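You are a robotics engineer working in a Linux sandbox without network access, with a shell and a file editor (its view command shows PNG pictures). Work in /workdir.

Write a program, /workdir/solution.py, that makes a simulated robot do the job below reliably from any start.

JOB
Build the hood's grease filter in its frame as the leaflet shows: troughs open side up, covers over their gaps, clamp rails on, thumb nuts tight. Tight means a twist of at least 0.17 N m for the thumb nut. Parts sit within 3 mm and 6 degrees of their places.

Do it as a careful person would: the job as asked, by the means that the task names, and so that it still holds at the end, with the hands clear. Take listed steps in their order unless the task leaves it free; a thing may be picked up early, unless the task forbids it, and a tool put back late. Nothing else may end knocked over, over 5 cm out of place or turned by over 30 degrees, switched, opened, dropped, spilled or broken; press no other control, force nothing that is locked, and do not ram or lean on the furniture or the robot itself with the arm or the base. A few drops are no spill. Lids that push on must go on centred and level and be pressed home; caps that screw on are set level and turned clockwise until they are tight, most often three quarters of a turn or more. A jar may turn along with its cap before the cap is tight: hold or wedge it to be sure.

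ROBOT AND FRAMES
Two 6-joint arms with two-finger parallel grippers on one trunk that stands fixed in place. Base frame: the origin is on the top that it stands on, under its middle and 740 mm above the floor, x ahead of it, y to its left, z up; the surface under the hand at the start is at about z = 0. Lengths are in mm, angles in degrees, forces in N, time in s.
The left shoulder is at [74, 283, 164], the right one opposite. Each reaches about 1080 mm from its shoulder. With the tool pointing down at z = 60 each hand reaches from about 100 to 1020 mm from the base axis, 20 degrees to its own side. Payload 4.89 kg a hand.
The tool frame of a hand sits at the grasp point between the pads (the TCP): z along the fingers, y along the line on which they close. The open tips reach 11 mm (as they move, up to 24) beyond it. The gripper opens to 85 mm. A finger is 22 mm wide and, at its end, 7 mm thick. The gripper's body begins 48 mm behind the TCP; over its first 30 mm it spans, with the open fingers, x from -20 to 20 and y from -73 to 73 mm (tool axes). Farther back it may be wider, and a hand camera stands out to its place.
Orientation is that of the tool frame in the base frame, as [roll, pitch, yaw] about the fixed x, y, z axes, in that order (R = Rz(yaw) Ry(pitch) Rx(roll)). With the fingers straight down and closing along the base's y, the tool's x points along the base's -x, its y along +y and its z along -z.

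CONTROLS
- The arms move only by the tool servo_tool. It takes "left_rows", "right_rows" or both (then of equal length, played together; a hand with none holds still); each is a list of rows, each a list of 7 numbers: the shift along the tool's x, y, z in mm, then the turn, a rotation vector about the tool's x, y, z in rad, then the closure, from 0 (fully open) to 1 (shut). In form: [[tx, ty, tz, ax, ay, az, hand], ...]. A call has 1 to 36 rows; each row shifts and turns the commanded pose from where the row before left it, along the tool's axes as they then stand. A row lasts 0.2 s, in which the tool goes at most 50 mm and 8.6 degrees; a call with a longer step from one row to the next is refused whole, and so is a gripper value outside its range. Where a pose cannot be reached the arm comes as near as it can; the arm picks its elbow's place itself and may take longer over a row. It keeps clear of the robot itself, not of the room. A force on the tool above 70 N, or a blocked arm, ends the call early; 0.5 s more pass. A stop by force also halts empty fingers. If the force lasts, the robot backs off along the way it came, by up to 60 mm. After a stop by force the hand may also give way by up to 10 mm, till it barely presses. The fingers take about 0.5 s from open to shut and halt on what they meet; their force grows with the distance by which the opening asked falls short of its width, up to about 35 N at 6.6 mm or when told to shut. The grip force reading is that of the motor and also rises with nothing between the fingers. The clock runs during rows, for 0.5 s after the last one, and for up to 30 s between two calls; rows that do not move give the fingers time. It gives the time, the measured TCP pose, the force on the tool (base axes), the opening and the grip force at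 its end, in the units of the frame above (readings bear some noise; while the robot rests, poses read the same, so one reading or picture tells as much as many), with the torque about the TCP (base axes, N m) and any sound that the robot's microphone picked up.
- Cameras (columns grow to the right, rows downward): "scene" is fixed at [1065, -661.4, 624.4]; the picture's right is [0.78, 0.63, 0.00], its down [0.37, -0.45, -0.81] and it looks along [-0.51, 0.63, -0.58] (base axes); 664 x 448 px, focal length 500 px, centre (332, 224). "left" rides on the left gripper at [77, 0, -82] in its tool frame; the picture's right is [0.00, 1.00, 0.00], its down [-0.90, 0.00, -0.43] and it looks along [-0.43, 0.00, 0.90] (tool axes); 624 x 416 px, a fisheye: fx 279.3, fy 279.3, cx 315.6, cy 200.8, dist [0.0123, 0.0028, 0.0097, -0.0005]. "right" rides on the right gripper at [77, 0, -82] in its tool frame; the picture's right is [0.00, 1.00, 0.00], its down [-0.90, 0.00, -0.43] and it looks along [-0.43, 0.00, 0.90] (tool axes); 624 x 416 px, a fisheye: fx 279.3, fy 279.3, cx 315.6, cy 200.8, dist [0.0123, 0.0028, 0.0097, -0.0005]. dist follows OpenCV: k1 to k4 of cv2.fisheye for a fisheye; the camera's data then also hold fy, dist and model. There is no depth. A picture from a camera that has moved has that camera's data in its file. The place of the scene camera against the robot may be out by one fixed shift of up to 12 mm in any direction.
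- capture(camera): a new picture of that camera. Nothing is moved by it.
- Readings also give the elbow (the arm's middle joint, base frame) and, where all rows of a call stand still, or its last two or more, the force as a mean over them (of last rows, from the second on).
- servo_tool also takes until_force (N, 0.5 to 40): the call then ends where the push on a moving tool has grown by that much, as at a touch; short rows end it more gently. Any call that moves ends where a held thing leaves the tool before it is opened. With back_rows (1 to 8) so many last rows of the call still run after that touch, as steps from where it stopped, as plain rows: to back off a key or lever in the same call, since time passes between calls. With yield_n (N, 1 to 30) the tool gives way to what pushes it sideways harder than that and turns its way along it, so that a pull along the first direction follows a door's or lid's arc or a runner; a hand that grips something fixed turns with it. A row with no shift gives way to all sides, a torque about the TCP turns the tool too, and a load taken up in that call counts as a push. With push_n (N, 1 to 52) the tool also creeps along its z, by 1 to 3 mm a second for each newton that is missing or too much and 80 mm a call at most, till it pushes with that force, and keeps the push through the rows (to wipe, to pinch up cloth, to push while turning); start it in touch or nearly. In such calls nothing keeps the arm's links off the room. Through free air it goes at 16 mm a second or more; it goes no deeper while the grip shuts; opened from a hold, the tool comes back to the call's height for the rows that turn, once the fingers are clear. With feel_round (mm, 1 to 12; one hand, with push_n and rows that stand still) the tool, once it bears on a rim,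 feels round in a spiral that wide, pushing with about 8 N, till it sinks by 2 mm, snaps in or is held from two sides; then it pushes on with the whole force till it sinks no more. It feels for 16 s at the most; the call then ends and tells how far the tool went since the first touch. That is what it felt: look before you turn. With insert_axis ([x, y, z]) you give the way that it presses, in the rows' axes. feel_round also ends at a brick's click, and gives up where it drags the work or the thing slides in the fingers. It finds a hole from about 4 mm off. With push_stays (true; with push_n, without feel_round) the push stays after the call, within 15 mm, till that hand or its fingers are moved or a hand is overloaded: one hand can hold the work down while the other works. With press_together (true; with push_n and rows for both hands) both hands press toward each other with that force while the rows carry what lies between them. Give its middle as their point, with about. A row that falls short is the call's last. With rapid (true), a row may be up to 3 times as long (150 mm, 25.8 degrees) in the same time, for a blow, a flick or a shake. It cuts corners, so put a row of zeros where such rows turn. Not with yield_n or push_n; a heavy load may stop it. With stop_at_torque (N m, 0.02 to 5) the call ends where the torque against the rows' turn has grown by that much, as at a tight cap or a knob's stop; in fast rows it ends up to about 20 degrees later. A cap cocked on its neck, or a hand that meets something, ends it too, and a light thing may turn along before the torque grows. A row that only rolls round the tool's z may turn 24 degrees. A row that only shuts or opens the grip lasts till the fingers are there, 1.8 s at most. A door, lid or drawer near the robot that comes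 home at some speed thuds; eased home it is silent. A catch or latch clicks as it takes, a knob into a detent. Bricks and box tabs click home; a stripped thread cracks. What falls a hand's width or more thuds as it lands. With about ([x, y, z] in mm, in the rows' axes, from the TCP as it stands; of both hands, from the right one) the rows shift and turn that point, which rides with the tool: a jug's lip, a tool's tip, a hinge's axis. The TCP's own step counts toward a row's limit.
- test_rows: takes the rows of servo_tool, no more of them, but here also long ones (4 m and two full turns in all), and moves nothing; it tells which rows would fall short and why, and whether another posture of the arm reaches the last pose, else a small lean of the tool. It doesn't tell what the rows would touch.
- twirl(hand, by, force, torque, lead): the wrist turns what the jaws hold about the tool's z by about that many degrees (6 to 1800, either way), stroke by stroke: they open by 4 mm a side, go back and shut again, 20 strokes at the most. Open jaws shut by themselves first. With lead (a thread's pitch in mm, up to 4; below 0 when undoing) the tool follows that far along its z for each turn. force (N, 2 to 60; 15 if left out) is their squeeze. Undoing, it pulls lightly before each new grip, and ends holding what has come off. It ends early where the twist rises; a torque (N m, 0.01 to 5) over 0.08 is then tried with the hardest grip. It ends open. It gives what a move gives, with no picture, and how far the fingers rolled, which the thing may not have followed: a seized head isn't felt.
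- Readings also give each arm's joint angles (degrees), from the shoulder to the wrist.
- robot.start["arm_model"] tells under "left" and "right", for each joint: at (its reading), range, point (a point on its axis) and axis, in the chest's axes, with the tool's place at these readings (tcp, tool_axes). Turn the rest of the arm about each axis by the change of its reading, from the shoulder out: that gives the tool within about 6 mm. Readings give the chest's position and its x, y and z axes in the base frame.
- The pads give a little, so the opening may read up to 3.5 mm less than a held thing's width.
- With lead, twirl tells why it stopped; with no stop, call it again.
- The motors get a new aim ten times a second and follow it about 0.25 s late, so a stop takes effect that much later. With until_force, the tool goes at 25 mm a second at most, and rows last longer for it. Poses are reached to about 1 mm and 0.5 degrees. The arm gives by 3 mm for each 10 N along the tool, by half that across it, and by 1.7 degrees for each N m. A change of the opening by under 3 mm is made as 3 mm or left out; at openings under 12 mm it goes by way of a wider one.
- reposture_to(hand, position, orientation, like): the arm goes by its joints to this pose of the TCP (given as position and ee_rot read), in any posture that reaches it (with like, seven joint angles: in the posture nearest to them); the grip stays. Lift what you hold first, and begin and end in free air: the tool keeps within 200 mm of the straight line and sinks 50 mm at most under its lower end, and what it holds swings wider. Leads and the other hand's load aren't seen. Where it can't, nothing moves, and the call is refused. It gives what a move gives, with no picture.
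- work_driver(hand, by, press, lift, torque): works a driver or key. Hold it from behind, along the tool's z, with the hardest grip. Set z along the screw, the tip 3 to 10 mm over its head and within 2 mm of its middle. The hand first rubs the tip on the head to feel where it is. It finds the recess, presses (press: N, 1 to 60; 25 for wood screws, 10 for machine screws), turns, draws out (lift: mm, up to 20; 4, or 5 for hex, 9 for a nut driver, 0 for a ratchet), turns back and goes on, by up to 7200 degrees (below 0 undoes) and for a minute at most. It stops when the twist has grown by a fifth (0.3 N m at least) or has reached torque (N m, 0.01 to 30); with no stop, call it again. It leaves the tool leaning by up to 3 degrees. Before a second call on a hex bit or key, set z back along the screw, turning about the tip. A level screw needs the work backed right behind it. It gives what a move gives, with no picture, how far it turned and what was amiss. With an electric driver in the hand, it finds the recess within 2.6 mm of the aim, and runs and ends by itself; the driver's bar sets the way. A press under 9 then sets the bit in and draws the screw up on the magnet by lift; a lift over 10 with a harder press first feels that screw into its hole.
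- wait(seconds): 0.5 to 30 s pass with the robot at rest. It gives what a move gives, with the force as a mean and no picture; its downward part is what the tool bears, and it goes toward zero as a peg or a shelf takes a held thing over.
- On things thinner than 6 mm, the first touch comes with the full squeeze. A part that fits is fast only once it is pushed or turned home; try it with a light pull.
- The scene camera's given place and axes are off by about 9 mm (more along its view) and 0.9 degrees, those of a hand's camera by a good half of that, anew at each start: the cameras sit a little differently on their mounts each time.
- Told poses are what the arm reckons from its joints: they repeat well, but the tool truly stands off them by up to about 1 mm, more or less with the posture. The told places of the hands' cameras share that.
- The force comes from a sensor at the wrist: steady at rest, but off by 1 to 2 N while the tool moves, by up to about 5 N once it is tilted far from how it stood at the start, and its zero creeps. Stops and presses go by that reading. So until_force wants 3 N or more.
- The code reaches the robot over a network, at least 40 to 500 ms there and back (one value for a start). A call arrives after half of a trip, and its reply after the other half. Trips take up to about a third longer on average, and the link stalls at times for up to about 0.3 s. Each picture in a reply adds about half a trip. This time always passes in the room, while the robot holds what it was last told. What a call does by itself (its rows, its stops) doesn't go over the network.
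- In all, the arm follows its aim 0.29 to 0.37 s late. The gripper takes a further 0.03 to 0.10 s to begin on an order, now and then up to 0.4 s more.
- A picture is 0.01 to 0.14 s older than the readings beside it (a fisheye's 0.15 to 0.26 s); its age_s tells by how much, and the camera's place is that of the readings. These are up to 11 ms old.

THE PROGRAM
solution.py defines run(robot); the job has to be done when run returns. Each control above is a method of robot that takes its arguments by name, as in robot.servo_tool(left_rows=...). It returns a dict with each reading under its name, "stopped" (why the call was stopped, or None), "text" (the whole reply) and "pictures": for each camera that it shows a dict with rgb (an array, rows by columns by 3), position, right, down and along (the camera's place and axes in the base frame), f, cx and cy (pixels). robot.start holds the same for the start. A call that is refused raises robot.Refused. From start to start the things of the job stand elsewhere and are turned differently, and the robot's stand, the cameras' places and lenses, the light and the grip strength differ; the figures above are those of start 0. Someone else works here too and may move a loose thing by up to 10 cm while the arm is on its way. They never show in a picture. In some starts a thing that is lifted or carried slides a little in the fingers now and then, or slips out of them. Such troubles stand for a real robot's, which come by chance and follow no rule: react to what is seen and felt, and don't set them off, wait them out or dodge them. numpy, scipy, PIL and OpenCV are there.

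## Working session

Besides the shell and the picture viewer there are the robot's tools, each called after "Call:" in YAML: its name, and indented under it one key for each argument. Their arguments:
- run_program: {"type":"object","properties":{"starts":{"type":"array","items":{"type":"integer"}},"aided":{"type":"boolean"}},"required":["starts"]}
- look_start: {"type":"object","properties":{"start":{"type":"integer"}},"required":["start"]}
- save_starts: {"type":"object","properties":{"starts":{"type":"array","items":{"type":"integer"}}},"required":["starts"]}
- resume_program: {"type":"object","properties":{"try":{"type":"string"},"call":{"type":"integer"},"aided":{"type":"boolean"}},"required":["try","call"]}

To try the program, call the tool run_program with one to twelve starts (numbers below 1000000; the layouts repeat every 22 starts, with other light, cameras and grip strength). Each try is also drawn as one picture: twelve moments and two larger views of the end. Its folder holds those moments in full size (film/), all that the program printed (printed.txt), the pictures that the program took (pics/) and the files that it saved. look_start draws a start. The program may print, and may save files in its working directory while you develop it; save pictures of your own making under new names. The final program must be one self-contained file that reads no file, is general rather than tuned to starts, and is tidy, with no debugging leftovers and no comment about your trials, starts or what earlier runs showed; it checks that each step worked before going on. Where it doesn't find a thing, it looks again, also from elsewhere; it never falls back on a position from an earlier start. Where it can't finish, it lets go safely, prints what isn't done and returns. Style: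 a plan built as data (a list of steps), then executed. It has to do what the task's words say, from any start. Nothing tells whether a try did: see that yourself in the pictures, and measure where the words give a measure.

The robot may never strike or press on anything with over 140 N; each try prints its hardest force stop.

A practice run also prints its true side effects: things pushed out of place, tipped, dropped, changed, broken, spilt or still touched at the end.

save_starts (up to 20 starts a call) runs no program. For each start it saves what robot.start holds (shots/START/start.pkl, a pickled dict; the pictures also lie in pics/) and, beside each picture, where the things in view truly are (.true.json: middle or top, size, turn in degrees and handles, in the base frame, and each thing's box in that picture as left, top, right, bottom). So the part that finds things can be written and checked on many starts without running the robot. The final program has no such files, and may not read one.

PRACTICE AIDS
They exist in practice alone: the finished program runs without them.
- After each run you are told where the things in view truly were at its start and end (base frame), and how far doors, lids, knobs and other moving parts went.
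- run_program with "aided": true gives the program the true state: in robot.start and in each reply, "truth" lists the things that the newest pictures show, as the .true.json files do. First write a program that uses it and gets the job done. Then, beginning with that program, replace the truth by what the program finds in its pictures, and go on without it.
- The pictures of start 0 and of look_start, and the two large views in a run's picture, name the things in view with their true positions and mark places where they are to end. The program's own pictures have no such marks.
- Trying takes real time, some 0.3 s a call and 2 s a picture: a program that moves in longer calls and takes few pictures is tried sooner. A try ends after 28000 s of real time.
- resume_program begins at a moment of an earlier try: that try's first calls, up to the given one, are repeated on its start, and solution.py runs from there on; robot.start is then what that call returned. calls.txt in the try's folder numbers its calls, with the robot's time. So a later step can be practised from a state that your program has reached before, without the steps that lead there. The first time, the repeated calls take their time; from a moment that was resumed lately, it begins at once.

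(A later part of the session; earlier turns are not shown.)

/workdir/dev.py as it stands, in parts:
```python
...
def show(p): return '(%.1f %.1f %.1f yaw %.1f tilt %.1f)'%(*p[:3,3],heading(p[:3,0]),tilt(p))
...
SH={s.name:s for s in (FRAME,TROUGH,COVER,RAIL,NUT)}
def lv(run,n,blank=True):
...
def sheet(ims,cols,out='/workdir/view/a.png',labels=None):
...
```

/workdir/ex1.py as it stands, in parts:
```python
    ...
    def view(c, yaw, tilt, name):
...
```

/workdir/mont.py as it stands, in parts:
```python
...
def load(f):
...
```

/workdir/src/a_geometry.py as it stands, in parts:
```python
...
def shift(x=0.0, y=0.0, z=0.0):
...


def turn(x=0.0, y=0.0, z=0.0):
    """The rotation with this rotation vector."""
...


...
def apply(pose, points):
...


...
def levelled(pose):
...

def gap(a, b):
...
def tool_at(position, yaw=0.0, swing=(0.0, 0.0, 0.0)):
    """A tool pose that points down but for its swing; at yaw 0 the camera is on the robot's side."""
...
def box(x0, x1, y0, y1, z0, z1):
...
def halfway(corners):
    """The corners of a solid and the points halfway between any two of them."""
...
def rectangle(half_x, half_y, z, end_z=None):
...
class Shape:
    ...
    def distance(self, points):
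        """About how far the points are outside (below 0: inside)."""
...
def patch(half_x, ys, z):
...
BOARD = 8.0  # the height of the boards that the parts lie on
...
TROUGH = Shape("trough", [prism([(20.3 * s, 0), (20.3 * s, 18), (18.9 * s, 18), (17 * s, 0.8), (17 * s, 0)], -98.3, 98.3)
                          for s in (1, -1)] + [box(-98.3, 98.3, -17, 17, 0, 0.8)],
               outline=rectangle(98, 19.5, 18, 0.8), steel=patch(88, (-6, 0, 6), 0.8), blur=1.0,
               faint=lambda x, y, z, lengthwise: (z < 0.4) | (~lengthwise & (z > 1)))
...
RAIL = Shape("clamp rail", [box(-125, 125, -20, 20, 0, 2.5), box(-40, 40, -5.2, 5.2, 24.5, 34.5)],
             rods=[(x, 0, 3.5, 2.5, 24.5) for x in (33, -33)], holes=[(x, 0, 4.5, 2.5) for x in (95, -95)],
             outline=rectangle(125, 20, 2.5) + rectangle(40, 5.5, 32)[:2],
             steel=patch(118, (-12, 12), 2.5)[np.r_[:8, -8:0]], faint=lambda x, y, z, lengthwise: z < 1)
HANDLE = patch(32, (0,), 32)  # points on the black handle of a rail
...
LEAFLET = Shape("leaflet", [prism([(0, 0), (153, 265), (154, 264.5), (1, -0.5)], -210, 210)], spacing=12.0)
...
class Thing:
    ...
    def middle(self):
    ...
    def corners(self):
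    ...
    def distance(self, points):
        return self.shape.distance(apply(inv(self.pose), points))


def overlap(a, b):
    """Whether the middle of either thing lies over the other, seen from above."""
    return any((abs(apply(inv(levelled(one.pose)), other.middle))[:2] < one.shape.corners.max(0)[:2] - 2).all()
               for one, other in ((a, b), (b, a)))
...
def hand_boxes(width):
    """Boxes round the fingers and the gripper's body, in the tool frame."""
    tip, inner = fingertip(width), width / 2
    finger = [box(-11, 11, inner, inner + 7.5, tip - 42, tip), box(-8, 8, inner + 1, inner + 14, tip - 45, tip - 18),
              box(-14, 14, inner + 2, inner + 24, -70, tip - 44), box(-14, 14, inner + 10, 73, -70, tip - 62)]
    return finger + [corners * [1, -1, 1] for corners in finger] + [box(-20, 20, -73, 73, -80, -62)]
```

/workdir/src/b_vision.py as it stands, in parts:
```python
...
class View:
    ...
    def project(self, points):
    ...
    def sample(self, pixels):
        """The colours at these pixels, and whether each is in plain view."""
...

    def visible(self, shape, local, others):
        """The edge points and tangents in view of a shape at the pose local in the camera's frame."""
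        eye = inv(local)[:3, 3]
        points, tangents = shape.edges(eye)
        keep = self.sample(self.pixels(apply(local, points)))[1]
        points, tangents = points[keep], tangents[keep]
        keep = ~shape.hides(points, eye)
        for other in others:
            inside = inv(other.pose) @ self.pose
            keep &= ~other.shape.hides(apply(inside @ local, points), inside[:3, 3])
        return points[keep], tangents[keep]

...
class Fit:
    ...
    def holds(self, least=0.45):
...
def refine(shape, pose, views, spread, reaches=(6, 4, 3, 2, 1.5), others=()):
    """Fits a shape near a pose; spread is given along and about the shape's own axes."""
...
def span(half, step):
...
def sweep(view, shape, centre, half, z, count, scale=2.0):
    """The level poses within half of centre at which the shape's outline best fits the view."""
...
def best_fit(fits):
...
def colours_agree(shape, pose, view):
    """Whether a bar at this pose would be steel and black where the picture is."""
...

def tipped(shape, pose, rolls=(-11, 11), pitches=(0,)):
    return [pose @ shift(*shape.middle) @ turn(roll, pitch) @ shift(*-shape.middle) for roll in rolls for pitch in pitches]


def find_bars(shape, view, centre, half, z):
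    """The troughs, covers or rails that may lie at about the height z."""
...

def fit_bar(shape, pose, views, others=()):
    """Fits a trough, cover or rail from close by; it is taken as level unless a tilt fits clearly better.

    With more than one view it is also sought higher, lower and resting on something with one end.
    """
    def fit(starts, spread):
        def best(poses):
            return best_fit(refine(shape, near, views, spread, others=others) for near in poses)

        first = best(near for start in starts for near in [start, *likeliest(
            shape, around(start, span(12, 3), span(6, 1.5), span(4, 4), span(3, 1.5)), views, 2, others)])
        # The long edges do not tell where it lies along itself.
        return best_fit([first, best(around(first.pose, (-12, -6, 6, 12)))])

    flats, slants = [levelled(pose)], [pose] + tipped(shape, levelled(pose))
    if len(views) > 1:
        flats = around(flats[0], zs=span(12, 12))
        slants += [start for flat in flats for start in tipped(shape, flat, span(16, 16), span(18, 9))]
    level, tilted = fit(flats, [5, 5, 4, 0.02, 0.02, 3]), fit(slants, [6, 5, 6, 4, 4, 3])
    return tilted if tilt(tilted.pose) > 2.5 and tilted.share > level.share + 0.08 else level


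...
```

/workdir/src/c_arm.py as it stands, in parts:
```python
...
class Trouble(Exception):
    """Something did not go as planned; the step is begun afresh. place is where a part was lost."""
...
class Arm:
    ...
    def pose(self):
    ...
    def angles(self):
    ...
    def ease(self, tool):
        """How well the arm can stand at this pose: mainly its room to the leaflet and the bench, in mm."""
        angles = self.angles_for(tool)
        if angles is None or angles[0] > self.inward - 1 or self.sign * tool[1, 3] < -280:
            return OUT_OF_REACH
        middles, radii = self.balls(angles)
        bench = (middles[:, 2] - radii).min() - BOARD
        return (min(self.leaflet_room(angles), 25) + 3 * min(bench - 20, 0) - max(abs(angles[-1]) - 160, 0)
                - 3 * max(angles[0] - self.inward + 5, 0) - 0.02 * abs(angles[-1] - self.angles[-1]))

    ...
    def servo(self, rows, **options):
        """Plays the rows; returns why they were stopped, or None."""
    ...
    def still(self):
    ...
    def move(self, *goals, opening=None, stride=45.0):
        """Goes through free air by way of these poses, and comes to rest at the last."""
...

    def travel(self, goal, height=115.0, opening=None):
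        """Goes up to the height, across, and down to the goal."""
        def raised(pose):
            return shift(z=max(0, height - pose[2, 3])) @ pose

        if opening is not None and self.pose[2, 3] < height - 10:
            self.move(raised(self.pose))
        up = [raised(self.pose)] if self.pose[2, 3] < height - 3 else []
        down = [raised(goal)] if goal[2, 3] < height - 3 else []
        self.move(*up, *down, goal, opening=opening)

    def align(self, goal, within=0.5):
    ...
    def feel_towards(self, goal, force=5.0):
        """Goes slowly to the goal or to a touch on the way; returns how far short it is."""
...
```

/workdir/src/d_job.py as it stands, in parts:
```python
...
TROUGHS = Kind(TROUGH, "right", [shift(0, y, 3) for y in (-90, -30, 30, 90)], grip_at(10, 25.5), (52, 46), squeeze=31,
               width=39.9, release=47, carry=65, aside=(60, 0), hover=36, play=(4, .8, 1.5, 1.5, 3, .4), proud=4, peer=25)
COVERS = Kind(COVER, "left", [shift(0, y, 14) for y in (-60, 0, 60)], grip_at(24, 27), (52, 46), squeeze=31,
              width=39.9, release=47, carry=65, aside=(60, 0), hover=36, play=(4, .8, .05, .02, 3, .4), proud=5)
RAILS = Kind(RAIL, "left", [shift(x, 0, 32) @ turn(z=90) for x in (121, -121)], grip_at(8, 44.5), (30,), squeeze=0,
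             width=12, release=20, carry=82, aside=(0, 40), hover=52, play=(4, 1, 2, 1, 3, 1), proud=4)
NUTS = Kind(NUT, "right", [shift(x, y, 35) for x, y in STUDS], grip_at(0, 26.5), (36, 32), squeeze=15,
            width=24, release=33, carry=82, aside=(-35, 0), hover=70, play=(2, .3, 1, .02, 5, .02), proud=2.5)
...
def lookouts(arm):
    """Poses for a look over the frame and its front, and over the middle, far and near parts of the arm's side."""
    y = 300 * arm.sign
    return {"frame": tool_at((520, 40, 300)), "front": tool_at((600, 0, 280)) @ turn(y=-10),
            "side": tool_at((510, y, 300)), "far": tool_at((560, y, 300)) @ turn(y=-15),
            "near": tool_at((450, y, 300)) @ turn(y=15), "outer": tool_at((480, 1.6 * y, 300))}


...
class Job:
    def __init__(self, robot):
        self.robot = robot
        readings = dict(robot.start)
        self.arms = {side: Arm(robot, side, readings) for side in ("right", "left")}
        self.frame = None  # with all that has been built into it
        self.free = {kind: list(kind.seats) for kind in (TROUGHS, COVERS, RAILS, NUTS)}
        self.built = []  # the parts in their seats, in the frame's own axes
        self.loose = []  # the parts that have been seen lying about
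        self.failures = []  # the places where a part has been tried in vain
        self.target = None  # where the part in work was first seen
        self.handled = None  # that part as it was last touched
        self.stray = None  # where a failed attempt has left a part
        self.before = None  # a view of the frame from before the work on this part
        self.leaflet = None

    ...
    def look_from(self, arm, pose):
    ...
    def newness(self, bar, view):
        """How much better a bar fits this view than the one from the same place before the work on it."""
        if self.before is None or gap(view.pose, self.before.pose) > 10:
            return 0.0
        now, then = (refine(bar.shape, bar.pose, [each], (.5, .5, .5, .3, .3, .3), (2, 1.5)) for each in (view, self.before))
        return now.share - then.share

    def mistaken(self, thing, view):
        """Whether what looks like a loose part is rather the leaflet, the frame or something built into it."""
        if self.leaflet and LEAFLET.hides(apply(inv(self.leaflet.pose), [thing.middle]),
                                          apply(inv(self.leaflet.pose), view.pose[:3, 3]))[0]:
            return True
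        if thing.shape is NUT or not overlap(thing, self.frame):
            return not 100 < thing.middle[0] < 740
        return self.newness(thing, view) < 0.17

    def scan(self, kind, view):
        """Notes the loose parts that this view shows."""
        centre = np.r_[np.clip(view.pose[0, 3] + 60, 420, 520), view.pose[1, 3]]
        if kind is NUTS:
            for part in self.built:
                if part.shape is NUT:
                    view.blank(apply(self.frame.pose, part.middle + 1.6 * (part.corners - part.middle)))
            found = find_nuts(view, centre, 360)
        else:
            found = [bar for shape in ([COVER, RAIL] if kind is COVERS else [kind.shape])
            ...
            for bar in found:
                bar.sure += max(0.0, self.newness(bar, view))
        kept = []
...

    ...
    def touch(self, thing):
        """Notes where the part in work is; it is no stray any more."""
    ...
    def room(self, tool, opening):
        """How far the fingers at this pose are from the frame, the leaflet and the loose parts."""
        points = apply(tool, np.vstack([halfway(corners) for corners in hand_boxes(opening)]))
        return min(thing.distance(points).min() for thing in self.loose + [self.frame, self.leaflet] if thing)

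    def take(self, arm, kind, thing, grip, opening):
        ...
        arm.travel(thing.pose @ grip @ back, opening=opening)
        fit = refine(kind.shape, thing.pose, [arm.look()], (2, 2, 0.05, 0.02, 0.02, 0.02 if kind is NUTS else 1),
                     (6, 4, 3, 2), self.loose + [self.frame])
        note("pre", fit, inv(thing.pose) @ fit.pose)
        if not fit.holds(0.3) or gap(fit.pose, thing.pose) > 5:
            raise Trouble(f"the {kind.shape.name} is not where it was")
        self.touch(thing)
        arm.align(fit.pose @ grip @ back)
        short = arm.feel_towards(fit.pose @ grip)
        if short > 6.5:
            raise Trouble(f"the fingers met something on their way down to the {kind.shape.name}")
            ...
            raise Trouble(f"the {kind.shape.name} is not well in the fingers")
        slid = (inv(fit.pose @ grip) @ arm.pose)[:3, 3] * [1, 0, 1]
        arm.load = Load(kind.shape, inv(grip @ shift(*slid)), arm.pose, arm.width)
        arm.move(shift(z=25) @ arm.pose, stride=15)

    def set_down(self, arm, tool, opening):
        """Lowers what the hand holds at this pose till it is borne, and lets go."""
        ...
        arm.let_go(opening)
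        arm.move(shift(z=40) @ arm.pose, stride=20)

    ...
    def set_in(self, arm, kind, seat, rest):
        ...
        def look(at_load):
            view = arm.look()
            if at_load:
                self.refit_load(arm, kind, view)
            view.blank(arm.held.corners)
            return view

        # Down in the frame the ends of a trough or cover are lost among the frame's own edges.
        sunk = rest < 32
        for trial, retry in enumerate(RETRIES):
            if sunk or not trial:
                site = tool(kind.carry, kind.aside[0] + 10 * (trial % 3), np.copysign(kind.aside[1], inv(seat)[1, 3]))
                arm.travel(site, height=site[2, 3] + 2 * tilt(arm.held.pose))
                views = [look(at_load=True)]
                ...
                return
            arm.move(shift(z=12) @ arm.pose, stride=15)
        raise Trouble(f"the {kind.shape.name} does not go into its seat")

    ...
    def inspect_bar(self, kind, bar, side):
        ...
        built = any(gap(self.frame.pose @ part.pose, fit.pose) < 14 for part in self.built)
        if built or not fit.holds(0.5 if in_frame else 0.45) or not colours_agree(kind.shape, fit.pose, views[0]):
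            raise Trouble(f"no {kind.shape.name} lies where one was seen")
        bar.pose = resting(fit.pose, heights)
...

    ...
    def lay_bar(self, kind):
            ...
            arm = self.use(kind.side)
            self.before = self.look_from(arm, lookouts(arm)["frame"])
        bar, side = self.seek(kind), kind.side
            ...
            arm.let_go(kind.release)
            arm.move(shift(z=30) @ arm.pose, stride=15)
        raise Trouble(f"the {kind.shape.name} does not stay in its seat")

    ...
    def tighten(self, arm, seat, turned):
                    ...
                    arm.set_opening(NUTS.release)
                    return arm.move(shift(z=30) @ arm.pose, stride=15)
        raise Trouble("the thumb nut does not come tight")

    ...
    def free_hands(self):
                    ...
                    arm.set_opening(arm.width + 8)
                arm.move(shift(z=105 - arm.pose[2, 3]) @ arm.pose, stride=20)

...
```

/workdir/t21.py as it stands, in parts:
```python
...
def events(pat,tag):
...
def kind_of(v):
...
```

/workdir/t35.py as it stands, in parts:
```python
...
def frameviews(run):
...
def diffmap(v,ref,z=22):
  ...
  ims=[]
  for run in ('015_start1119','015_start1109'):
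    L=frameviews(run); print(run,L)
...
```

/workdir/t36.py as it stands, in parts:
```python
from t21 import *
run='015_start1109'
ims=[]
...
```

View /workdir/view/a.png

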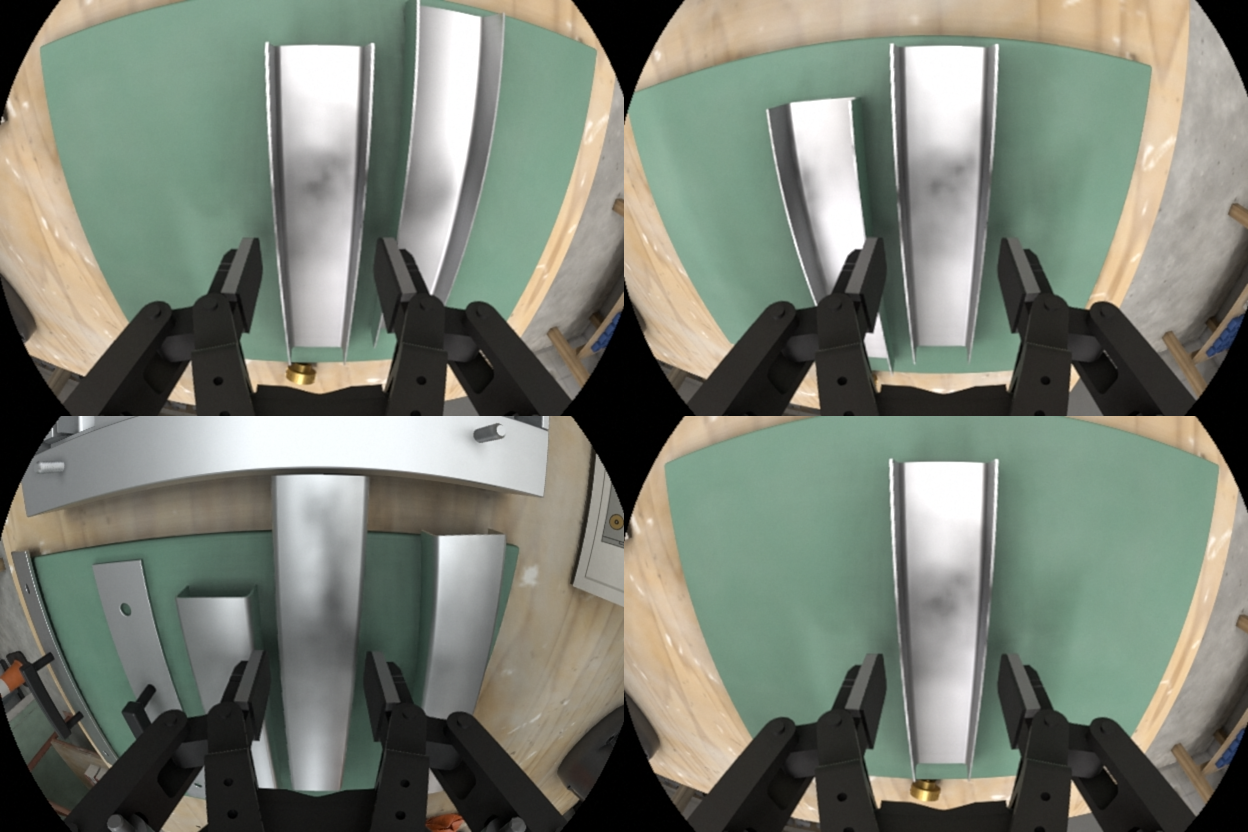

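```bash
cd /workdir && cat > t37.py <<'E'
from t21 import *
import collections
def lookviews(pat='015_*'):
    for run in sorted(glob.glob('runs/'+pat)):
        run=os.path.basename(run)
        for r,n,l,ps in events(run,'scan'):
            d=pickle.load(open(f'runs/{run}/v%03d.pkl'%n,'rb'))
            yield run,n,len(d['built'])
def loose_truth(v,name):
    return [t for t in v.truth if name in t['name'] and 'board' not in t['name'] and (abs(apply(inv(v.frame.pose),t['centre'])[:2])>150).any()]
if __name__=='__main__':
    tot=collections.Counter(); t0=time.time()
    for run,n,nb in lookviews():
        if not 4<=nb<9: continue
        v=lv(run,n); centre = np.r_[np.clip(v.pose[0, 3] + 60, 420, 520), v.pose[1, 3]]
        found=[b for b in find_bars(RAIL,v,centre,240,BOARD) if not overlap(b,v.frame)]
        T=loose_truth(v,'rail'); s=''
        for t in T:
            m=[b.sure for b in found if norm(b.middle[:2]-t['centre'][:2])<20]
            s+=' [%.0f %.0f t%d: %s]'%(*t['centre'][:2],t['tilt'],'%.2f'%max(m) if m else '--'); tot['n']+=1; tot['hit']+=bool(m); tot['good']+=bool(m) and max(m)>0.7
        false=[b for b in found if all(norm(b.middle[:2]-t['centre'][:2])>=20 for t in T)]; tot['false']+=len(false)
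        print(run[9:],n,v.d['tool'][:3,3].round(),s,['%.0f %.0f %.2f'%(*b.middle[:2],b.sure) for b in false])
    print(tot,time.time()-t0)
E
python3 t37.py
```

```text
1100 34 [509. 300. 301.]  [635 329 t0: 0.91] [569 327 t0: 0.86] []
1103 34 [510. 300. 298.]  [646 353 t0: 0.88] [569 310 t0: 0.85] []
1105 36 [509. 300. 301.]  [637 415 t0: 0.91] [571 415 t0: 0.92] []
1106 34 [510. 300. 302.]  [658 272 t0: 0.85] [571 315 t0: 0.90] []
1106 43 [519.  39. 300.]  [658 272 t0: 0.92] [571 315 t0: --] []
1106 44 [512. 301. 299.]  [658 272 t0: 0.88] [571 315 t0: 0.91] []
1109 47 [509. 300. 300.]  [684 298 t14: --] [571 315 t0: 0.79] []
1109 51 [482. 140. 260.]  [684 298 t14: --] [571 315 t0: 0.89] []
1109 52 [520.  40. 300.]  [684 298 t14: --] [571 315 t0: --] []
1109 82 [509. 300. 301.]  [684 298 t14: --] []
1109 83 [560. 300. 300.]  [684 298 t14: --] []
1109 84 [450. 300. 300.]  [684 298 t14: --] []
1109 85 [480. 480. 299.]  [684 298 t14: --] []
1109 86 [520.  39. 300.]  [684 298 t14: --] []
1109 87 [520.  41. 300.]  [684 298 t14: --] []
1109 88 [510. 300. 301.]  [684 298 t14: --] []
1109 89 [560. 300. 300.]  [684 298 t14: --] []
1109 90 [450. 299. 300.]  [684 298 t14: 0.70] []
1109 91 [480. 480. 301.]  [684 298 t14: --] []
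1109 92 [518.  40. 298.]  [684 298 t14: --] []
1110 34 [508. 299. 300.]  [635 402 t0: 0.90] [571 315 t0: 0.84] []
1111 38 [511. 300. 299.]  [640 413 t0: 0.89] [574 415 t0: 0.89] []
1112 34 [510. 300. 300.]  [635 358 t0: 0.93] [570 360 t0: 0.90] []
1114 34 [509. 299. 301.]  [678 342 t11: 0.87] [567 347 t0: 0.91] []
1116 38 [510. 300. 300.]  [635 373 t0: 0.87] [568 323 t0: 0.86] []
1118 40 [510. 301. 300.]  [635 330 t0: 0.90] [570 328 t0: 0.86] []
1119 36 [509. 300. 301.]  [637 315 t0: 0.91] [571 315 t0: 0.85] []
1119 39 [431. 291. 260.]  [637 315 t0: --] [571 315 t0: 0.88] []
1119 40 [520.  40. 300.]  [637 315 t0: --] [571 315 t0: --] []
1119 43 [430. 290. 260.]  [637 315 t0: 0.80] [571 315 t0: 0.88] []
1119 44 [519.  40. 300.]  [637 315 t0: --] [571 315 t0: --] []
1119 47 [560.  -3. 261.]  [637 315 t0: --] [571 315 t0: --] []
1119 48 [520.  40. 299.]  [637 315 t0: --] [571 315 t0: --] []
1119 51 [560.  -3. 260.]  [637 315 t0: --] [571 315 t0: --] []
1119 52 [520.  40. 300.]  [637 315 t0: --] [571 315 t0: --] []
1119 55 [560.  -3. 260.]  [637 315 t0: --] [571 315 t0: --] []
1119 56 [521.  40. 300.]  [637 315 t0: --] [571 315 t0: --] []
1119 59 [535.   8. 260.]  [637 315 t0: --] [571 315 t0: --] []
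1119 60 [520.  41. 300.]  [637 315 t0: --] [571 315 t0: --] []
1119 63 [536.   7. 260.]  [637 315 t0: --] [571 315 t0: --] []
1119 64 [520.  40. 300.]  [637 315 t0: --] [571 315 t0: --] []
1119 67 [535.   8. 259.]  [637 315 t0: --] [571 315 t0: --] []
1119 68 [520.  40. 300.]  [637 315 t0: --] [571 315 t0: --] []
1119 71 [535.  15. 260.]  [637 315 t0: --] [571 315 t0: --] []
1119 72 [520.  40. 300.]  [637 315 t0: --] [571 315 t0: --] []
Counter({'n': 79, 'hit': 31, 'good': np.int64(30), 'false': 0}) 13.402467489242554
```

```bash
cd /workdir && cp -r src src_v3 && python3 - <<'E'
import re
p='src/a_geometry.py'; s=open(p).read()
s=s.replace("""             outline=rectangle(125, 20, 2.5) + rectangle(40, 5.5, 32)[:2],
             steel=patch(118, (-12, 12), 2.5)[np.r_[:8, -8:0]], faint=lambda x, y, z, lengthwise: z < 1)""",
"""             outline=rectangle(125, 20, 2.5), steel=patch(118, (-12, 12), 2.5)[np.r_[:8, -8:0]],
             faint=lambda x, y, z, lengthwise: z < 1)""")
s=s.replace("box(-8, 8, inner + 1, inner + 14, tip - 45, tip - 18)","box(-8, 8, inner + 1, inner + 14, tip - 45, tip - 6)")
open(p,'w').write(s)
p='src/b_vision.py'; s=open(p).read()
old=s[s.index("def tipped("):s.index("def fit_bar(")]
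new='''def tipped(pose, rolls=(-13, 13), pitches=(0,)):
    return [pose @ turn(roll, pitch) for roll in rolls for pitch in pitches]


def find_bars(shape, view, centre, half, z):
    """The troughs, covers or rails that may lie at about the height z."""
    things = []
    for pose in sweep(view, shape, centre, half, z, 16):
        starts = [start for start in [pose] + tipped(pose) + tipped(pose, (0,), (-14, 14))
                  if colours_agree(shape, start, view)]
        fits = [refine(shape, pose, [view], [10, 5, 3, 1, 1, 3])] if starts and starts[0] is pose else []
        if not best_fit(fits).holds(0.65):
            fits += [refine(shape, start, [view], [10, 5, 6, 3, 4, 3]) for start in starts if start is not pose]
        fit = best_fit(fits)
        if fit.holds(0.4) and colours_agree(shape, fit.pose, view):
            things.append(Thing(shape, fit.pose, (fit.lengthwise + fit.crosswise) / 2))
    return things


'''
s=s.replace(old,new)
s=s.replace("tipped(shape, levelled(pose))","tipped(levelled(pose))").replace("tipped(shape, flat, span","tipped(flat, span")
open(p,'w').write(s)
E
python3 t37.py | grep -v "^1119"; sed -n '/^def tipped/,/^def fit_seated/p' src_v3/b_vision.py | head -5
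```

```text
1100 34 [509. 300. 301.]  [635 329 t0: 0.91] [569 327 t0: 0.85] ['510 340 0.55', '510 316 0.59']
1103 34 [510. 300. 298.]  [646 353 t0: 0.88] [569 310 t0: 0.85] ['510 298 0.58', '509 319 0.62']
1105 36 [509. 300. 301.]  [637 415 t0: 0.91] [571 415 t0: 0.92] []
1106 34 [510. 300. 302.]  [658 272 t0: 0.85] [571 315 t0: 0.90] ['511 329 0.54']
1106 43 [519.  39. 300.]  [658 272 t0: 0.92] [571 315 t0: --] []
1106 44 [512. 301. 299.]  [658 272 t0: 0.88] [571 315 t0: 0.92] ['511 327 0.54']
1109 47 [509. 300. 300.]  [684 298 t14: 0.90] [571 315 t0: 0.79] []
1109 51 [482. 140. 260.]  [684 298 t14: --] [571 315 t0: 0.89] []
1109 52 [520.  40. 300.]  [684 298 t14: --] [571 315 t0: --] []
1109 82 [509. 300. 301.]  [684 298 t14: 0.91] []
1109 83 [560. 300. 300.]  [684 298 t14: 0.87] []
1109 84 [450. 300. 300.]  [684 298 t14: 0.65] []
1109 85 [480. 480. 299.]  [684 298 t14: 0.90] []
1109 86 [520.  39. 300.]  [684 298 t14: --] []
1109 87 [520.  41. 300.]  [684 298 t14: --] []
1109 88 [510. 300. 301.]  [684 298 t14: 0.64] []
1109 89 [560. 300. 300.]  [684 298 t14: 0.89] []
1109 90 [450. 299. 300.]  [684 298 t14: 0.65] []
1109 91 [480. 480. 301.]  [684 298 t14: 0.92] []
1109 92 [518.  40. 298.]  [684 298 t14: --] []
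1110 34 [508. 299. 300.]  [635 402 t0: 0.91] [571 315 t0: 0.84] ['511 329 0.55', '511 307 0.57']
1111 38 [511. 300. 299.]  [640 413 t0: 0.89] [574 415 t0: 0.89] []
1112 34 [510. 300. 300.]  [635 358 t0: 0.93] [570 360 t0: 0.90] ['512 378 0.57']
1114 34 [509. 299. 301.]  [678 342 t11: 0.86] [567 347 t0: 0.91] ['508 360 0.57', '508 337 0.56']
1116 38 [510. 300. 300.]  [635 373 t0: 0.87] [568 323 t0: 0.86] ['507 336 0.52', '506 315 0.54']
1118 40 [510. 301. 300.]  [635 330 t0: 0.89] [570 328 t0: 0.86] ['509 340 0.56', '509 318 0.57']
Counter({'n': 79, 'hit': 38, 'good': np.int64(35), 'false': 15}) 9.644159317016602
def tipped(shape, pose, rolls=(-11, 11), pitches=(0,)):
    return [pose @ shift(*shape.middle) @ turn(roll, pitch) @ shift(*-shape.middle) for roll in rolls for pitch in pitches]


def find_bars(shape, view, centre, half, z):
```

```bash
cd /workdir && cat > t38.py <<'E'
from t35 import *
def changed(view,before,thing,moved=np.eye(4),thr=30):
    low,high=thing.shape.corners.min(0),thing.shape.corners.max(0)
    pts=apply(thing.pose,patch(high[0]-4,span(15,5),min(high[2],18) if thing.shape is not RAIL else 2.5))
    (a,ca),(b,cb)=view.sample(view.project(pts)),before.sample(before.project(apply(moved,pts)))
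    gain=np.median(view.image[::8,::8]/(before.image[::8,::8]+1))
    ok=ca&cb
    return (abs(np.minimum(a,250)-np.minimum(gain*b,250)).max(1)>thr)[ok].mean() if ok.any() else 0,gain
if __name__=='__main__':
  for run in sorted(glob.glob('runs/015_*')):
    run=os.path.basename(run); L=frameviews(run); s=''
    for (p,sa,n),(q,sb,m) in zip(L,L[1:]):
        if sa!=sb or m>n+1 or m>9: continue
        b,v=lv(run,p),lv(run,q)
        sh=[changed(v,b,Thing(SH[nm],v.frame.pose@ps),thr=int(sys.argv[1]))[0] for nm,ps in v.d['built']]
        if m>n: s+=' %s%.2f/%.2f'%(v.d['built'][-1][0][:2],sh[-1],min(sh[:-1],default=0))
        else: s+=' same%.2f'%max(sh,default=0)
    print(run[9:],s)
E
python3 t38.py 30; python3 t38.py 18
```

```text
1100  tr0.73/0.00 tr0.75/0.00 tr0.77/0.00 co0.66/0.00 co0.77/0.00 co0.64/0.00 cl0.40/0.00
1103  tr0.75/0.00 tr0.77/0.01 tr0.79/0.00 co0.71/0.00 co0.62/0.00 co0.65/0.00 cl0.32/0.00
1105  tr0.70/0.00 tr0.81/0.00 tr0.76/0.00 co0.76/0.00 co0.72/0.19 co0.64/0.00 cl0.39/0.00
1106  tr0.70/0.00 tr0.80/0.00 tr0.82/0.00 co0.62/0.00 same0.01 co0.64/0.00 co0.73/0.00 cl0.00/0.00
1109  tr0.76/0.00 tr0.77/0.00 same0.00 same0.00 tr0.77/0.00 same0.03 same0.01 co0.75/0.00 co0.76/0.27 co0.59/0.00 cl0.37/0.00 same0.16 same0.03 same0.04
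1110  tr0.77/0.00 tr0.78/0.00 tr0.78/0.00 co0.71/0.00 co0.65/0.00 co0.67/0.00 cl0.31/0.00
1111  tr0.70/0.00 tr0.87/0.26 tr0.80/0.00 same0.00 co0.77/0.00 co0.68/0.00 co0.64/0.00 cl0.40/0.00
1112  tr0.69/0.00 tr0.78/0.00 tr0.76/0.00 co0.64/0.00 co0.67/0.00 co0.65/0.00 cl0.37/0.00
1114  tr0.75/0.00 tr0.79/0.00 tr0.77/0.00 co0.72/0.00 co0.72/0.00 co0.61/0.00 cl0.28/0.00
1116  tr0.69/0.00 tr0.75/0.00 same0.00 tr0.76/0.00 co0.62/0.00 co0.70/0.00 co0.73/0.00 cl0.40/0.00
1118  tr0.75/0.00 tr0.72/0.00 tr0.77/0.00 same0.00 co0.69/0.00 co0.66/0.00 co0.71/0.00 cl0.38/0.00
1119  tr0.76/0.00 tr0.76/0.00 tr0.75/0.00 same0.00 same0.00 same0.27 same0.01 same0.14 same0.01 same0.64 same0.03 same0.01
1100  tr0.91/0.00 tr0.84/0.02 tr0.81/0.00 co0.84/0.04 co0.89/0.00 co0.68/0.00 cl0.41/0.02
1103  tr0.82/0.00 tr0.83/0.02 tr0.84/0.00 co0.83/0.00 co0.67/0.00 co0.68/0.00 cl0.42/0.16
1105  tr0.88/0.00 tr0.84/0.00 tr0.84/0.03 co0.82/0.01 co0.82/0.38 co0.75/0.00 cl0.42/0.03
1106  tr0.83/0.00 tr0.83/0.01 tr0.89/0.46 co0.65/0.02 same0.09 co0.68/0.00 co0.80/0.00 cl0.00/0.00
1109  tr0.87/0.00 tr0.82/0.01 same0.04 same0.07 tr0.82/0.03 same0.09 same0.07 co0.83/0.03 co0.85/0.47 co0.69/0.00 cl0.40/0.00 same0.20 same0.10 same0.09
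1110  tr0.89/0.00 tr0.84/0.02 tr0.81/0.01 co0.83/0.00 co0.71/0.00 co0.71/0.00 cl0.36/0.00
1111  tr0.85/0.00 tr0.90/0.43 tr0.88/0.00 same0.03 co0.84/0.00 co0.85/0.00 co0.70/0.00 cl0.40/0.01
1112  tr0.84/0.00 tr0.82/0.05 tr0.81/0.01 co0.83/0.05 co0.87/0.29 co0.67/0.00 cl0.39/0.02
1114  tr0.85/0.00 tr0.83/0.05 tr0.78/0.01 co0.82/0.30 co0.84/0.00 co0.68/0.00 cl0.30/0.00
1116  tr0.78/0.00 tr0.84/0.02 same0.02 tr0.81/0.01 co0.70/0.00 co0.75/0.00 co0.78/0.00 cl0.48/0.00
1118  tr0.90/0.00 tr0.80/0.00 tr0.81/0.01 same0.06 co0.80/0.01 co0.68/0.00 co0.77/0.00 cl0.41/0.00
1119  tr0.84/0.00 tr0.81/0.01 tr0.78/0.03 same0.03 same0.02 same0.41 same0.02 same0.24 same0.12 same0.81 same0.10 same0.02
```

```bash
cd /workdir && cat > t39.py <<'E'
from t38 import *
ims=[]
for run,i in (('015_start1119',9),('015_start1109',8),('015_start1111',1)):
    L=frameviews(run); P=[(a,b) for a,b in zip(L,L[1:]) if a[1]==b[1]]
    (p,_,_),(q,_,_)=P[i]; b,v=lv(run,p),lv(run,q); print(run,p,q,show(b.frame.pose),show(v.frame.pose),b.d['pic'].get('age_s'),v.d['pic'].get('age_s'),changed(v,b,v.frame.__class__(TROUGH,v.frame.pose))[1],[ (t['centre'],t['yaw']) for w in (b,v) for t in w.truth if 'frame' in t['name']])
    x,y,d=diffmap(v,b); ims+=[z.clip(0,255).astype(np.uint8)[:,:,::-1] for z in (y,x,np.dstack([abs(x-y).max(2)*3]*3))]
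sheet([cv2.resize(i,None,fx=.8,fy=.8,interpolation=cv2.INTER_AREA) for i in ims],3)
E
python3 t39.py
```

```text
015_start1119 60 64 (445.7 7.8 0.2 yaw 85.2 tilt 0.0) (446.1 7.0 0.3 yaw 85.3 tilt 0.0) 0.162 0.16 0.8558008 [([446.0, 8.0, 24.0], 85.0), ([446.0, 8.0, 24.0], 85.0)]
015_start1109 58 64 (484.5 12.2 0.4 yaw 90.2 tilt 0.0) (484.9 11.0 0.3 yaw 90.2 tilt 0.0) 0.175 0.184 0.8474549 [([485.0, 11.0, 24.0], 90.0), ([485.0, 11.0, 24.0], 90.0)]
015_start1111 15 21 (494.1 109.1 0.5 yaw 89.9 tilt 0.0) (494.1 109.2 0.4 yaw 89.9 tilt 0.0) 0.239 0.244 0.84856117 [([495.0, 110.0, 24.0], 90.0), ([495.0, 110.0, 24.0], 90.0)]
```

View /workdir/view/a.png

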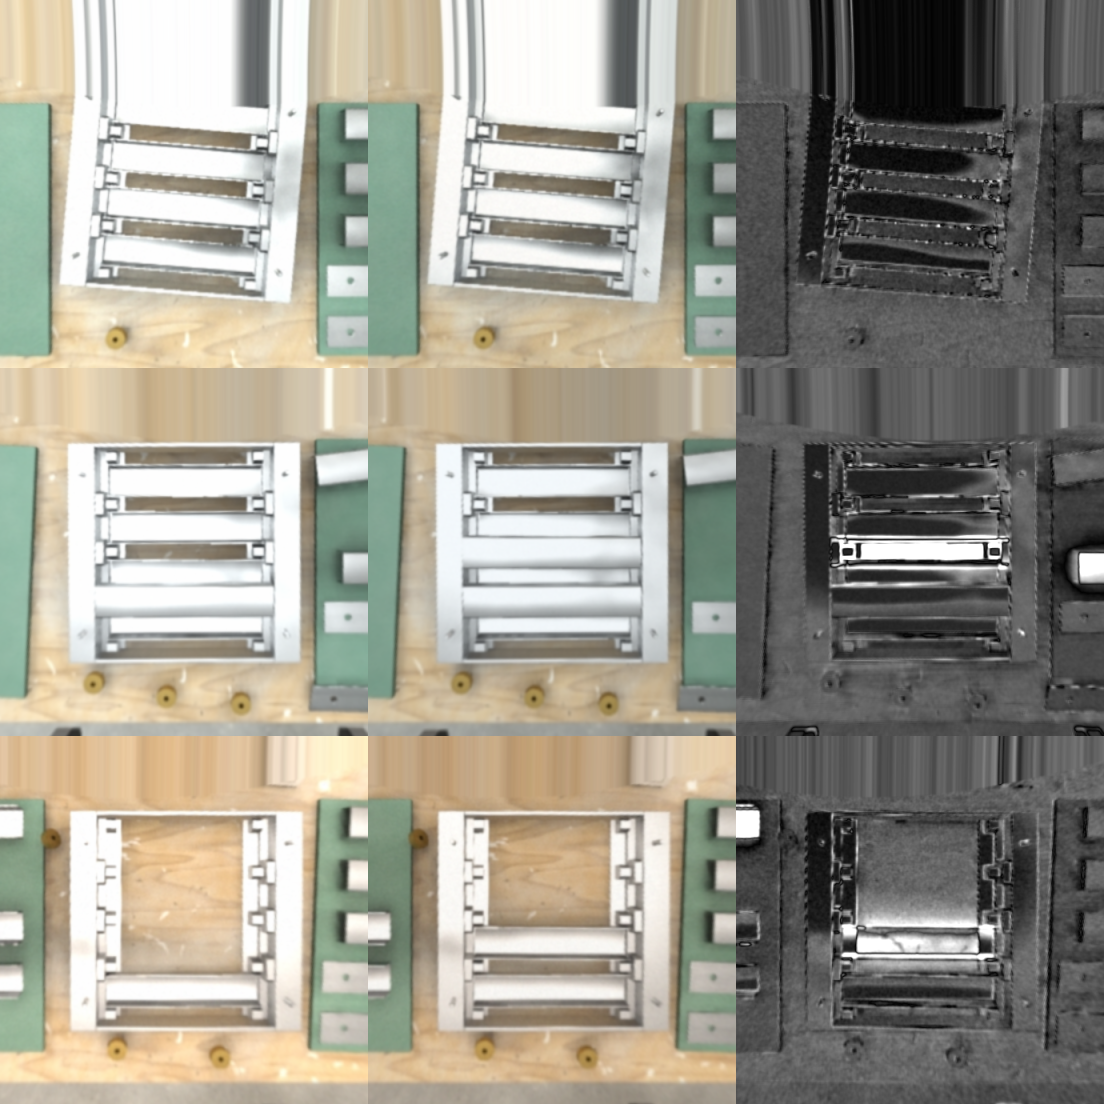

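```bash
cd /workdir && for r in 009 010 011 012 013 014 015; do n=$(ls -d runs/${r}_* | wc -l); echo "$r n=$n: $(grep -h "END real" runs/${r}_*/log.txt | awk '{printf "%s/%s ", $3, $6}')"; done; grep -h -A1 DONE runs/015_start1100/log.txt | grep -v "^--" | paste - - | awk '{print $3,$5,$6,$7,$NF}'
```

```text
009 n=4: 
010 n=4: 
011 n=4: t1148/5241 t423/1574 t406/1615 t404/1621 
012 n=4: t63/240 t65/246 t83/283 t62/231 
013 n=6: t1696/12522 t1279/9759 t369/1132 t560/1906 t1205/8228 t1289/9959 
014 n=1: 
015 n=12: t947/7831 t963/8247 t1100/9136 t1133/9782 t1161/9290 t1015/9191 t1251/9993 t1003/8048 t1027/8080 t1069/8450 t1032/8467 t472/2803 
t12 survey by the 62
t16 look at the 87
t32 survey by the 192
t74 trough 1 real 476
t112 trough 2 real 763
t148 trough 3 real 1007
t182 trough 4 real 1270
t224 cover 1 real 1562
t261 cover 2 real 1834
t299 cover 3 real 2117
t332 clamp rail 1 2363
t369 clamp rail 2 2653
t381 second look at 2728
t513 thumb nut 1 3883
t638 thumb nut 2 4943
t809 thumb nut 3 6424
t942 thumb nut 4 7806grep: runs/009_*/log.txt: No such file or directory
grep: runs/010_*/log.txt: No such file or directory
grep: runs/014_*/log.txt: No such file or directory
```

```bash
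cd /workdir && python3 - <<'E'
def edit(p,pairs):
    s=open(p).read()
    for a,b in pairs:
        assert s.count(a)==1,(s.count(a),a)
        s=s.replace(a,b)
    open(p,'w').write(s)
edit('src/a_geometry.py',[
("""        return self.shape.distance(apply(inv(self.pose), points))

""","""        return self.shape.distance(apply(inv(self.pose), points))

    def hides(self, other, view):
        return self.shape.hides(apply(inv(self.pose), [other.middle]), (inv(self.pose) @ view.pose)[:3, 3])[0]

"""),
("""    return finger + [corners * [1, -1, 1] for corners in finger] + [box(-20, 20, -73, 73, -80, -62)]
""","""    return finger + [corners * [1, -1, 1] for corners in finger] + [box(-20, 20, -73, 73, -80, -62)]


CAMERA = box(40, 95, -22, 22, -120, -66)
"""),
])
edit('src/b_vision.py',[
("""    def visible(self, shape, local, others):""","""    def differs(self, points, earlier, moved):
        \"\"\"The share of the points that show another colour than, moved so, in an earlier view, whatever the exposure.\"\"\"
        now, clear = self.sample(self.project(points))
        then, was_clear = earlier.sample(earlier.project(apply(moved, points)))
        scaled = then * np.median(self.image[::8, ::8] / (earlier.image[::8, ::8] + 1))
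        off = np.maximum(np.minimum(then, scaled) - now, now - np.maximum(then, scaled)).max(1)
        return (clear & was_clear & (off > 22)).mean()

    def visible(self, shape, local, others):"""),
])
edit('src/c_arm.py',[
("""                - 3 * max(angles[0] - self.inward + 5, 0) - 0.02 * abs(angles[-1] - self.angles[-1]))""",
"""                - 3 * max(angles[0] - self.inward + 5, 0) - 2 * max(abs(angles[2]) - 146, 0)
                - 0.02 * abs(angles[-1] - self.angles[-1]))"""),
("""mainly its room to the leaflet and the bench, in mm.""","""its room to the leaflet and the bench, less its joints' strain."""),
("""    def travel(self, goal""","""    def rise(self, by):
        \"\"\"Goes gently straight up, as far as the arm gets.\"\"\"
        count = int(by / 17) + 1
        if self.servo([[*self.pose[2, :3] * by / count, 0, 0, 0, self.closure]] * count + [self.still()]):
            raise Trouble(f"the {self.side} arm was stopped on its way up")

    def travel(self, goal"""),
("""            self.move(raised(self.pose))
""","""            self.rise(height - self.pose[2, 3])
"""),
])
edit('src/d_job.py',[
("""tool_at((520, 40, 300))""","""tool_at((470, 40, 345))"""),
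("""        self.before = None  # a view of the frame from before the work on this part""",
 """        self.before = None  # a view of the frame, and its pose, from before the work on this part"""),
("""        \"\"\"How much better a bar fits this view than the one from the same place before the work on it.\"\"\"
        if self.before is None or gap(view.pose, self.before.pose) > 10:
            return 0.0
        now, then = (refine(bar.shape, bar.pose, [each], (.5, .5, .5, .3, .3, .3), (2, 1.5)) for each in (view, self.before))
        return now.share - then.share
""","""        \"\"\"How much of a bar looks other than in the view from the same place before the work on it.\"\"\"
        if self.before is None or gap(view.pose, self.before[0].pose) > 10:
            return 0.0
        earlier, frame = self.before
        points = apply(bar.pose, HANDLE if bar.shape is RAIL else patch(90, span(15, 5), 18))
        return min(view.differs(points, earlier, moved) for moved in (np.eye(4), frame @ inv(self.frame.pose)))
"""),
("""        if self.leaflet and LEAFLET.hides(apply(inv(self.leaflet.pose), [thing.middle]),
                                          apply(inv(self.leaflet.pose), view.pose[:3, 3]))[0]:
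""","""        if self.leaflet and self.leaflet.hides(thing, view):
"""),
("self.newness(thing, view) < 0.17","self.newness(thing, view) < 0.25"),
("bar.sure += max(0.0, self.newness(bar, view))","bar.sure += 0.5 * self.newness(bar, view)"),
("""        \"\"\"How far the fingers at this pose are from the frame, the leaflet and the loose parts.\"\"\"
        points = apply(tool, np.vstack([halfway(corners) for corners in hand_boxes(opening)]))""",
"""        \"\"\"How far the hand at this pose is from the frame, the leaflet and the loose parts.\"\"\"
        points = apply(tool, np.vstack([halfway(corners) for corners in hand_boxes(opening) + [CAMERA]]))"""),
("""        fit = refine(kind.shape, thing.pose, [arm.look()], (2, 2, 0.05, 0.02, 0.02, 0.02 if kind is NUTS else 1),
                     (6, 4, 3, 2), self.loose + [self.frame])
        note("pre", fit, inv(thing.pose) @ fit.pose)
        if not fit.holds(0.3) or gap(fit.pose, thing.pose) > 5:
            raise Trouble(f"the {kind.shape.name} is not where it was")
        self.touch(thing)
        arm.align(fit.pose @ grip @ back)
        short = arm.feel_towards(fit.pose @ grip)
        if short > 6.5:""","""        view = arm.look()
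        fit = refine(kind.shape, thing.pose, [view], (2, 2, 0.05, 0.02, 0.02, 0.02 if kind is NUTS else 1),
                     (6, 4, 3, 2), self.loose + [self.frame])
        note("pre", fit, inv(thing.pose) @ fit.pose)
        if fit.holds(0.3) and gap(fit.pose, thing.pose) < 5:
            thing.pose = fit.pose
        elif not self.frame.hides(thing, view):
            raise Trouble(f"the {kind.shape.name} is not where it was")
        self.touch(thing)
        arm.align(thing.pose @ grip @ back)
        short = arm.feel_towards(thing.pose @ grip)
        if short > 8:"""),
("slid = (inv(fit.pose @ grip)","slid = (inv(thing.pose @ grip)"),
("arm.move(shift(z=25) @ arm.pose, stride=15)\n\n    def set_down","arm.rise(25)\n\n    def set_down"),
("arm.move(shift(z=40) @ arm.pose, stride=20)","arm.rise(40)"),
("arm.move(shift(z=12) @ arm.pose, stride=15)","arm.rise(12)"),
("            arm.move(shift(z=30) @ arm.pose, stride=15)\n        raise","            arm.rise(30)\n        raise"),
("return arm.move(shift(z=30) @ arm.pose, stride=15)","return arm.rise(30)"),
("                    arm.move(shift(z=25) @ arm.pose, stride=15)","                    arm.rise(25)"),
("arm.move(shift(z=105 - arm.pose[2, 3]) @ arm.pose, stride=20)","arm.rise(105 - arm.pose[2, 3])"),
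("""        if built or not fit.holds(0.5 if in_frame else 0.45) or not colours_agree(kind.shape, fit.pose, views[0]):
""","""        plain = fit.holds(0.5 if in_frame else 0.45) and colours_agree(kind.shape, fit.pose, views[0])
        if built or not plain or Thing(kind.shape, fit.pose).corners[:, 2].min() < -6:
"""),
("""self.before = self.look_from(arm, lookouts(arm)["frame"])""","""self.before = self.look_from(arm, lookouts(arm)["frame"]), self.frame.pose"""),
])
E
cat > t40.py <<'E'
from t37 import *
from t7 import r
note=lambda *a:None
import dev; dev.note=note
tot=collections.Counter()
for run,n,nb in lookviews(sys.argv[1]):
    if nb>=9: continue
    v=lv(run,n); k=kind_of(v); j=Job(r); j.frame=v.frame
    j.built=[Thing(SH[a],b) for a,b in v.d['built']]
    first=next((m for m in range(1,n+1) if (lambda d:len(d['built'])==nb and d['side']==v.d['side'] and d['mount'] is not None and norm(d['tool'][:3,3]-v.d['tool'][:3,3])<4 and abs(d['tool'][1,3]-40)<4)(pickle.load(open(f'runs/{run}/v%03d.pkl'%m,'rb')))),None)
    if first and first<n: b=lv(run,first); j.before=(b,b.frame.pose); j.stray=np.zeros(3)
    j.scan(k,v)
    name={TROUGHS:'trough',COVERS:'cover',RAILS:'rail'}[k]
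    T=[t for t in v.truth if name in t['name'] and 'board' not in t['name']]
    L=[b for b in j.loose if b.shape is k.shape]
    good=[b for b in L if any(norm(b.middle[:2]-t['centre'][:2])<22 for t in T)]
    miss=[t['centre'] for t in loose_truth(v,name) if not any(norm(b.middle[:2]-t['centre'][:2])<22 for b in L)]
    tot['good']+=len(good); tot['false']+=len(L)-len(good)
    if len(L)>len(good) or (miss and abs(v.d['tool'][1,3])>100) or any(b.sure<.72 for b in good): print(run[9:],n,name,v.d['tool'][:3,3].round(),['%.2f'%b.sure for b in good],'FALSE',[(b.middle.round().tolist(),round(b.sure,2),round(j.newness(b,v),2)) for b in L if b not in good],'miss',miss)
print(tot)
E
python3 t40.py '015_*'; python3 chk.py
```

```text
1103 9 trough [ 509. -300.  300.] ['0.98', '0.93', '0.91', '0.86'] FALSE [([478.0, -291.0, 15.0], np.float64(0.5), 0.0)] miss []
1103 34 cover [510. 300. 298.] ['1.00', '1.00', '0.99'] FALSE [([405.0, 284.0, 15.0], np.float64(0.66), 0.0)] miss []
1106 43 cover [519.  39. 300.] [] FALSE [([568.0, 261.0, 16.0], np.float64(0.73), np.float64(0.0)), ([495.0, -139.0, 21.0], np.float64(0.53), np.float64(0.0))] miss [[505.0, 315.0, 17.0], [378.0, 346.0, 17.0]]
1109 84 rail [450. 300. 300.] ['0.65'] FALSE [] miss []
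1109 86 rail [520.  39. 300.] [] FALSE [([378.0, -18.0, 24.0], np.float64(0.79), np.float64(0.73))] miss [[684.0, 298.0, 23.0]]
1109 88 rail [510. 300. 301.] ['0.64'] FALSE [] miss []
1109 90 rail [450. 299. 300.] ['0.65'] FALSE [] miss []
1109 92 rail [518.  40. 298.] [] FALSE [([588.0, -15.0, 26.0], np.float64(0.65), np.float64(0.27))] miss [[684.0, 298.0, 23.0]]
1114 34 cover [509. 299. 301.] ['1.00', '0.99', '0.99'] FALSE [([444.0, 196.0, 17.0], np.float64(0.61), 0.0)] miss []
1116 9 trough [ 508. -300.  299.] ['0.99', '0.95', '0.92', '0.90'] FALSE [([474.0, -293.0, 12.0], np.float64(0.45), 0.0)] miss []
1119 9 trough [ 509. -300.  300.] ['0.94', '0.89', '0.88', '0.87', '0.66'] FALSE [] miss []
1119 48 cover [520.  40. 299.] [] FALSE [([560.0, -2.0, 29.0], np.float64(1.22), np.float64(0.5)), ([420.0, 13.0, 12.0], np.float64(1.04), np.float64(0.3)), ([474.0, 5.0, 29.0], np.float64(1.01), np.float64(0.31)), ([443.0, 1.0, 9.0], np.float64(1.0), np.float64(0.5)), ([505.0, 3.0, 30.0], np.float64(0.99), np.float64(0.43)), ([530.0, 0.0, 27.0], np.float64(0.96), np.float64(0.3)), ([388.0, 12.0, 31.0], np.float64(0.78), np.float64(0.3))] miss [[505.0, 315.0, 17.0], [439.0, 315.0, 17.0], [372.0, 315.0, 17.0]]
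1119 64 cover [520.  40. 300.] [] FALSE [([527.0, 1.0, 29.0], np.float64(1.03), np.float64(0.3)), ([505.0, 2.0, 33.0], np.float64(0.88), np.float64(0.29))] miss [[505.0, 315.0, 17.0], [439.0, 315.0, 17.0], [372.0, 315.0, 17.0]]
1119 68 cover [520.  40. 300.] [] FALSE [([509.0, -4.0, 12.0], np.float64(0.86), np.float64(0.26))] miss [[505.0, 315.0, 17.0], [439.0, 315.0, 17.0], [372.0, 315.0, 17.0]]
1119 72 cover [520.  40. 300.] [] FALSE [([473.0, 32.0, 42.0], np.float64(1.04), np.float64(0.28)), ([530.0, 0.0, 27.0], np.float64(1.01), np.float64(0.37)), ([420.0, 36.0, 42.0], np.float64(0.94), np.float64(0.26)), ([390.0, 18.0, 29.0], np.float64(0.93), np.float64(0.3)), ([504.0, 0.0, 37.0], np.float64(0.91), np.float64(0.3))] miss [[505.0, 315.0, 17.0], [439.0, 315.0, 17.0], [372.0, 315.0, 17.0]]
Counter({'good': 118, 'false': 23})
undefined {}
attrs set()
unused []
long []
```

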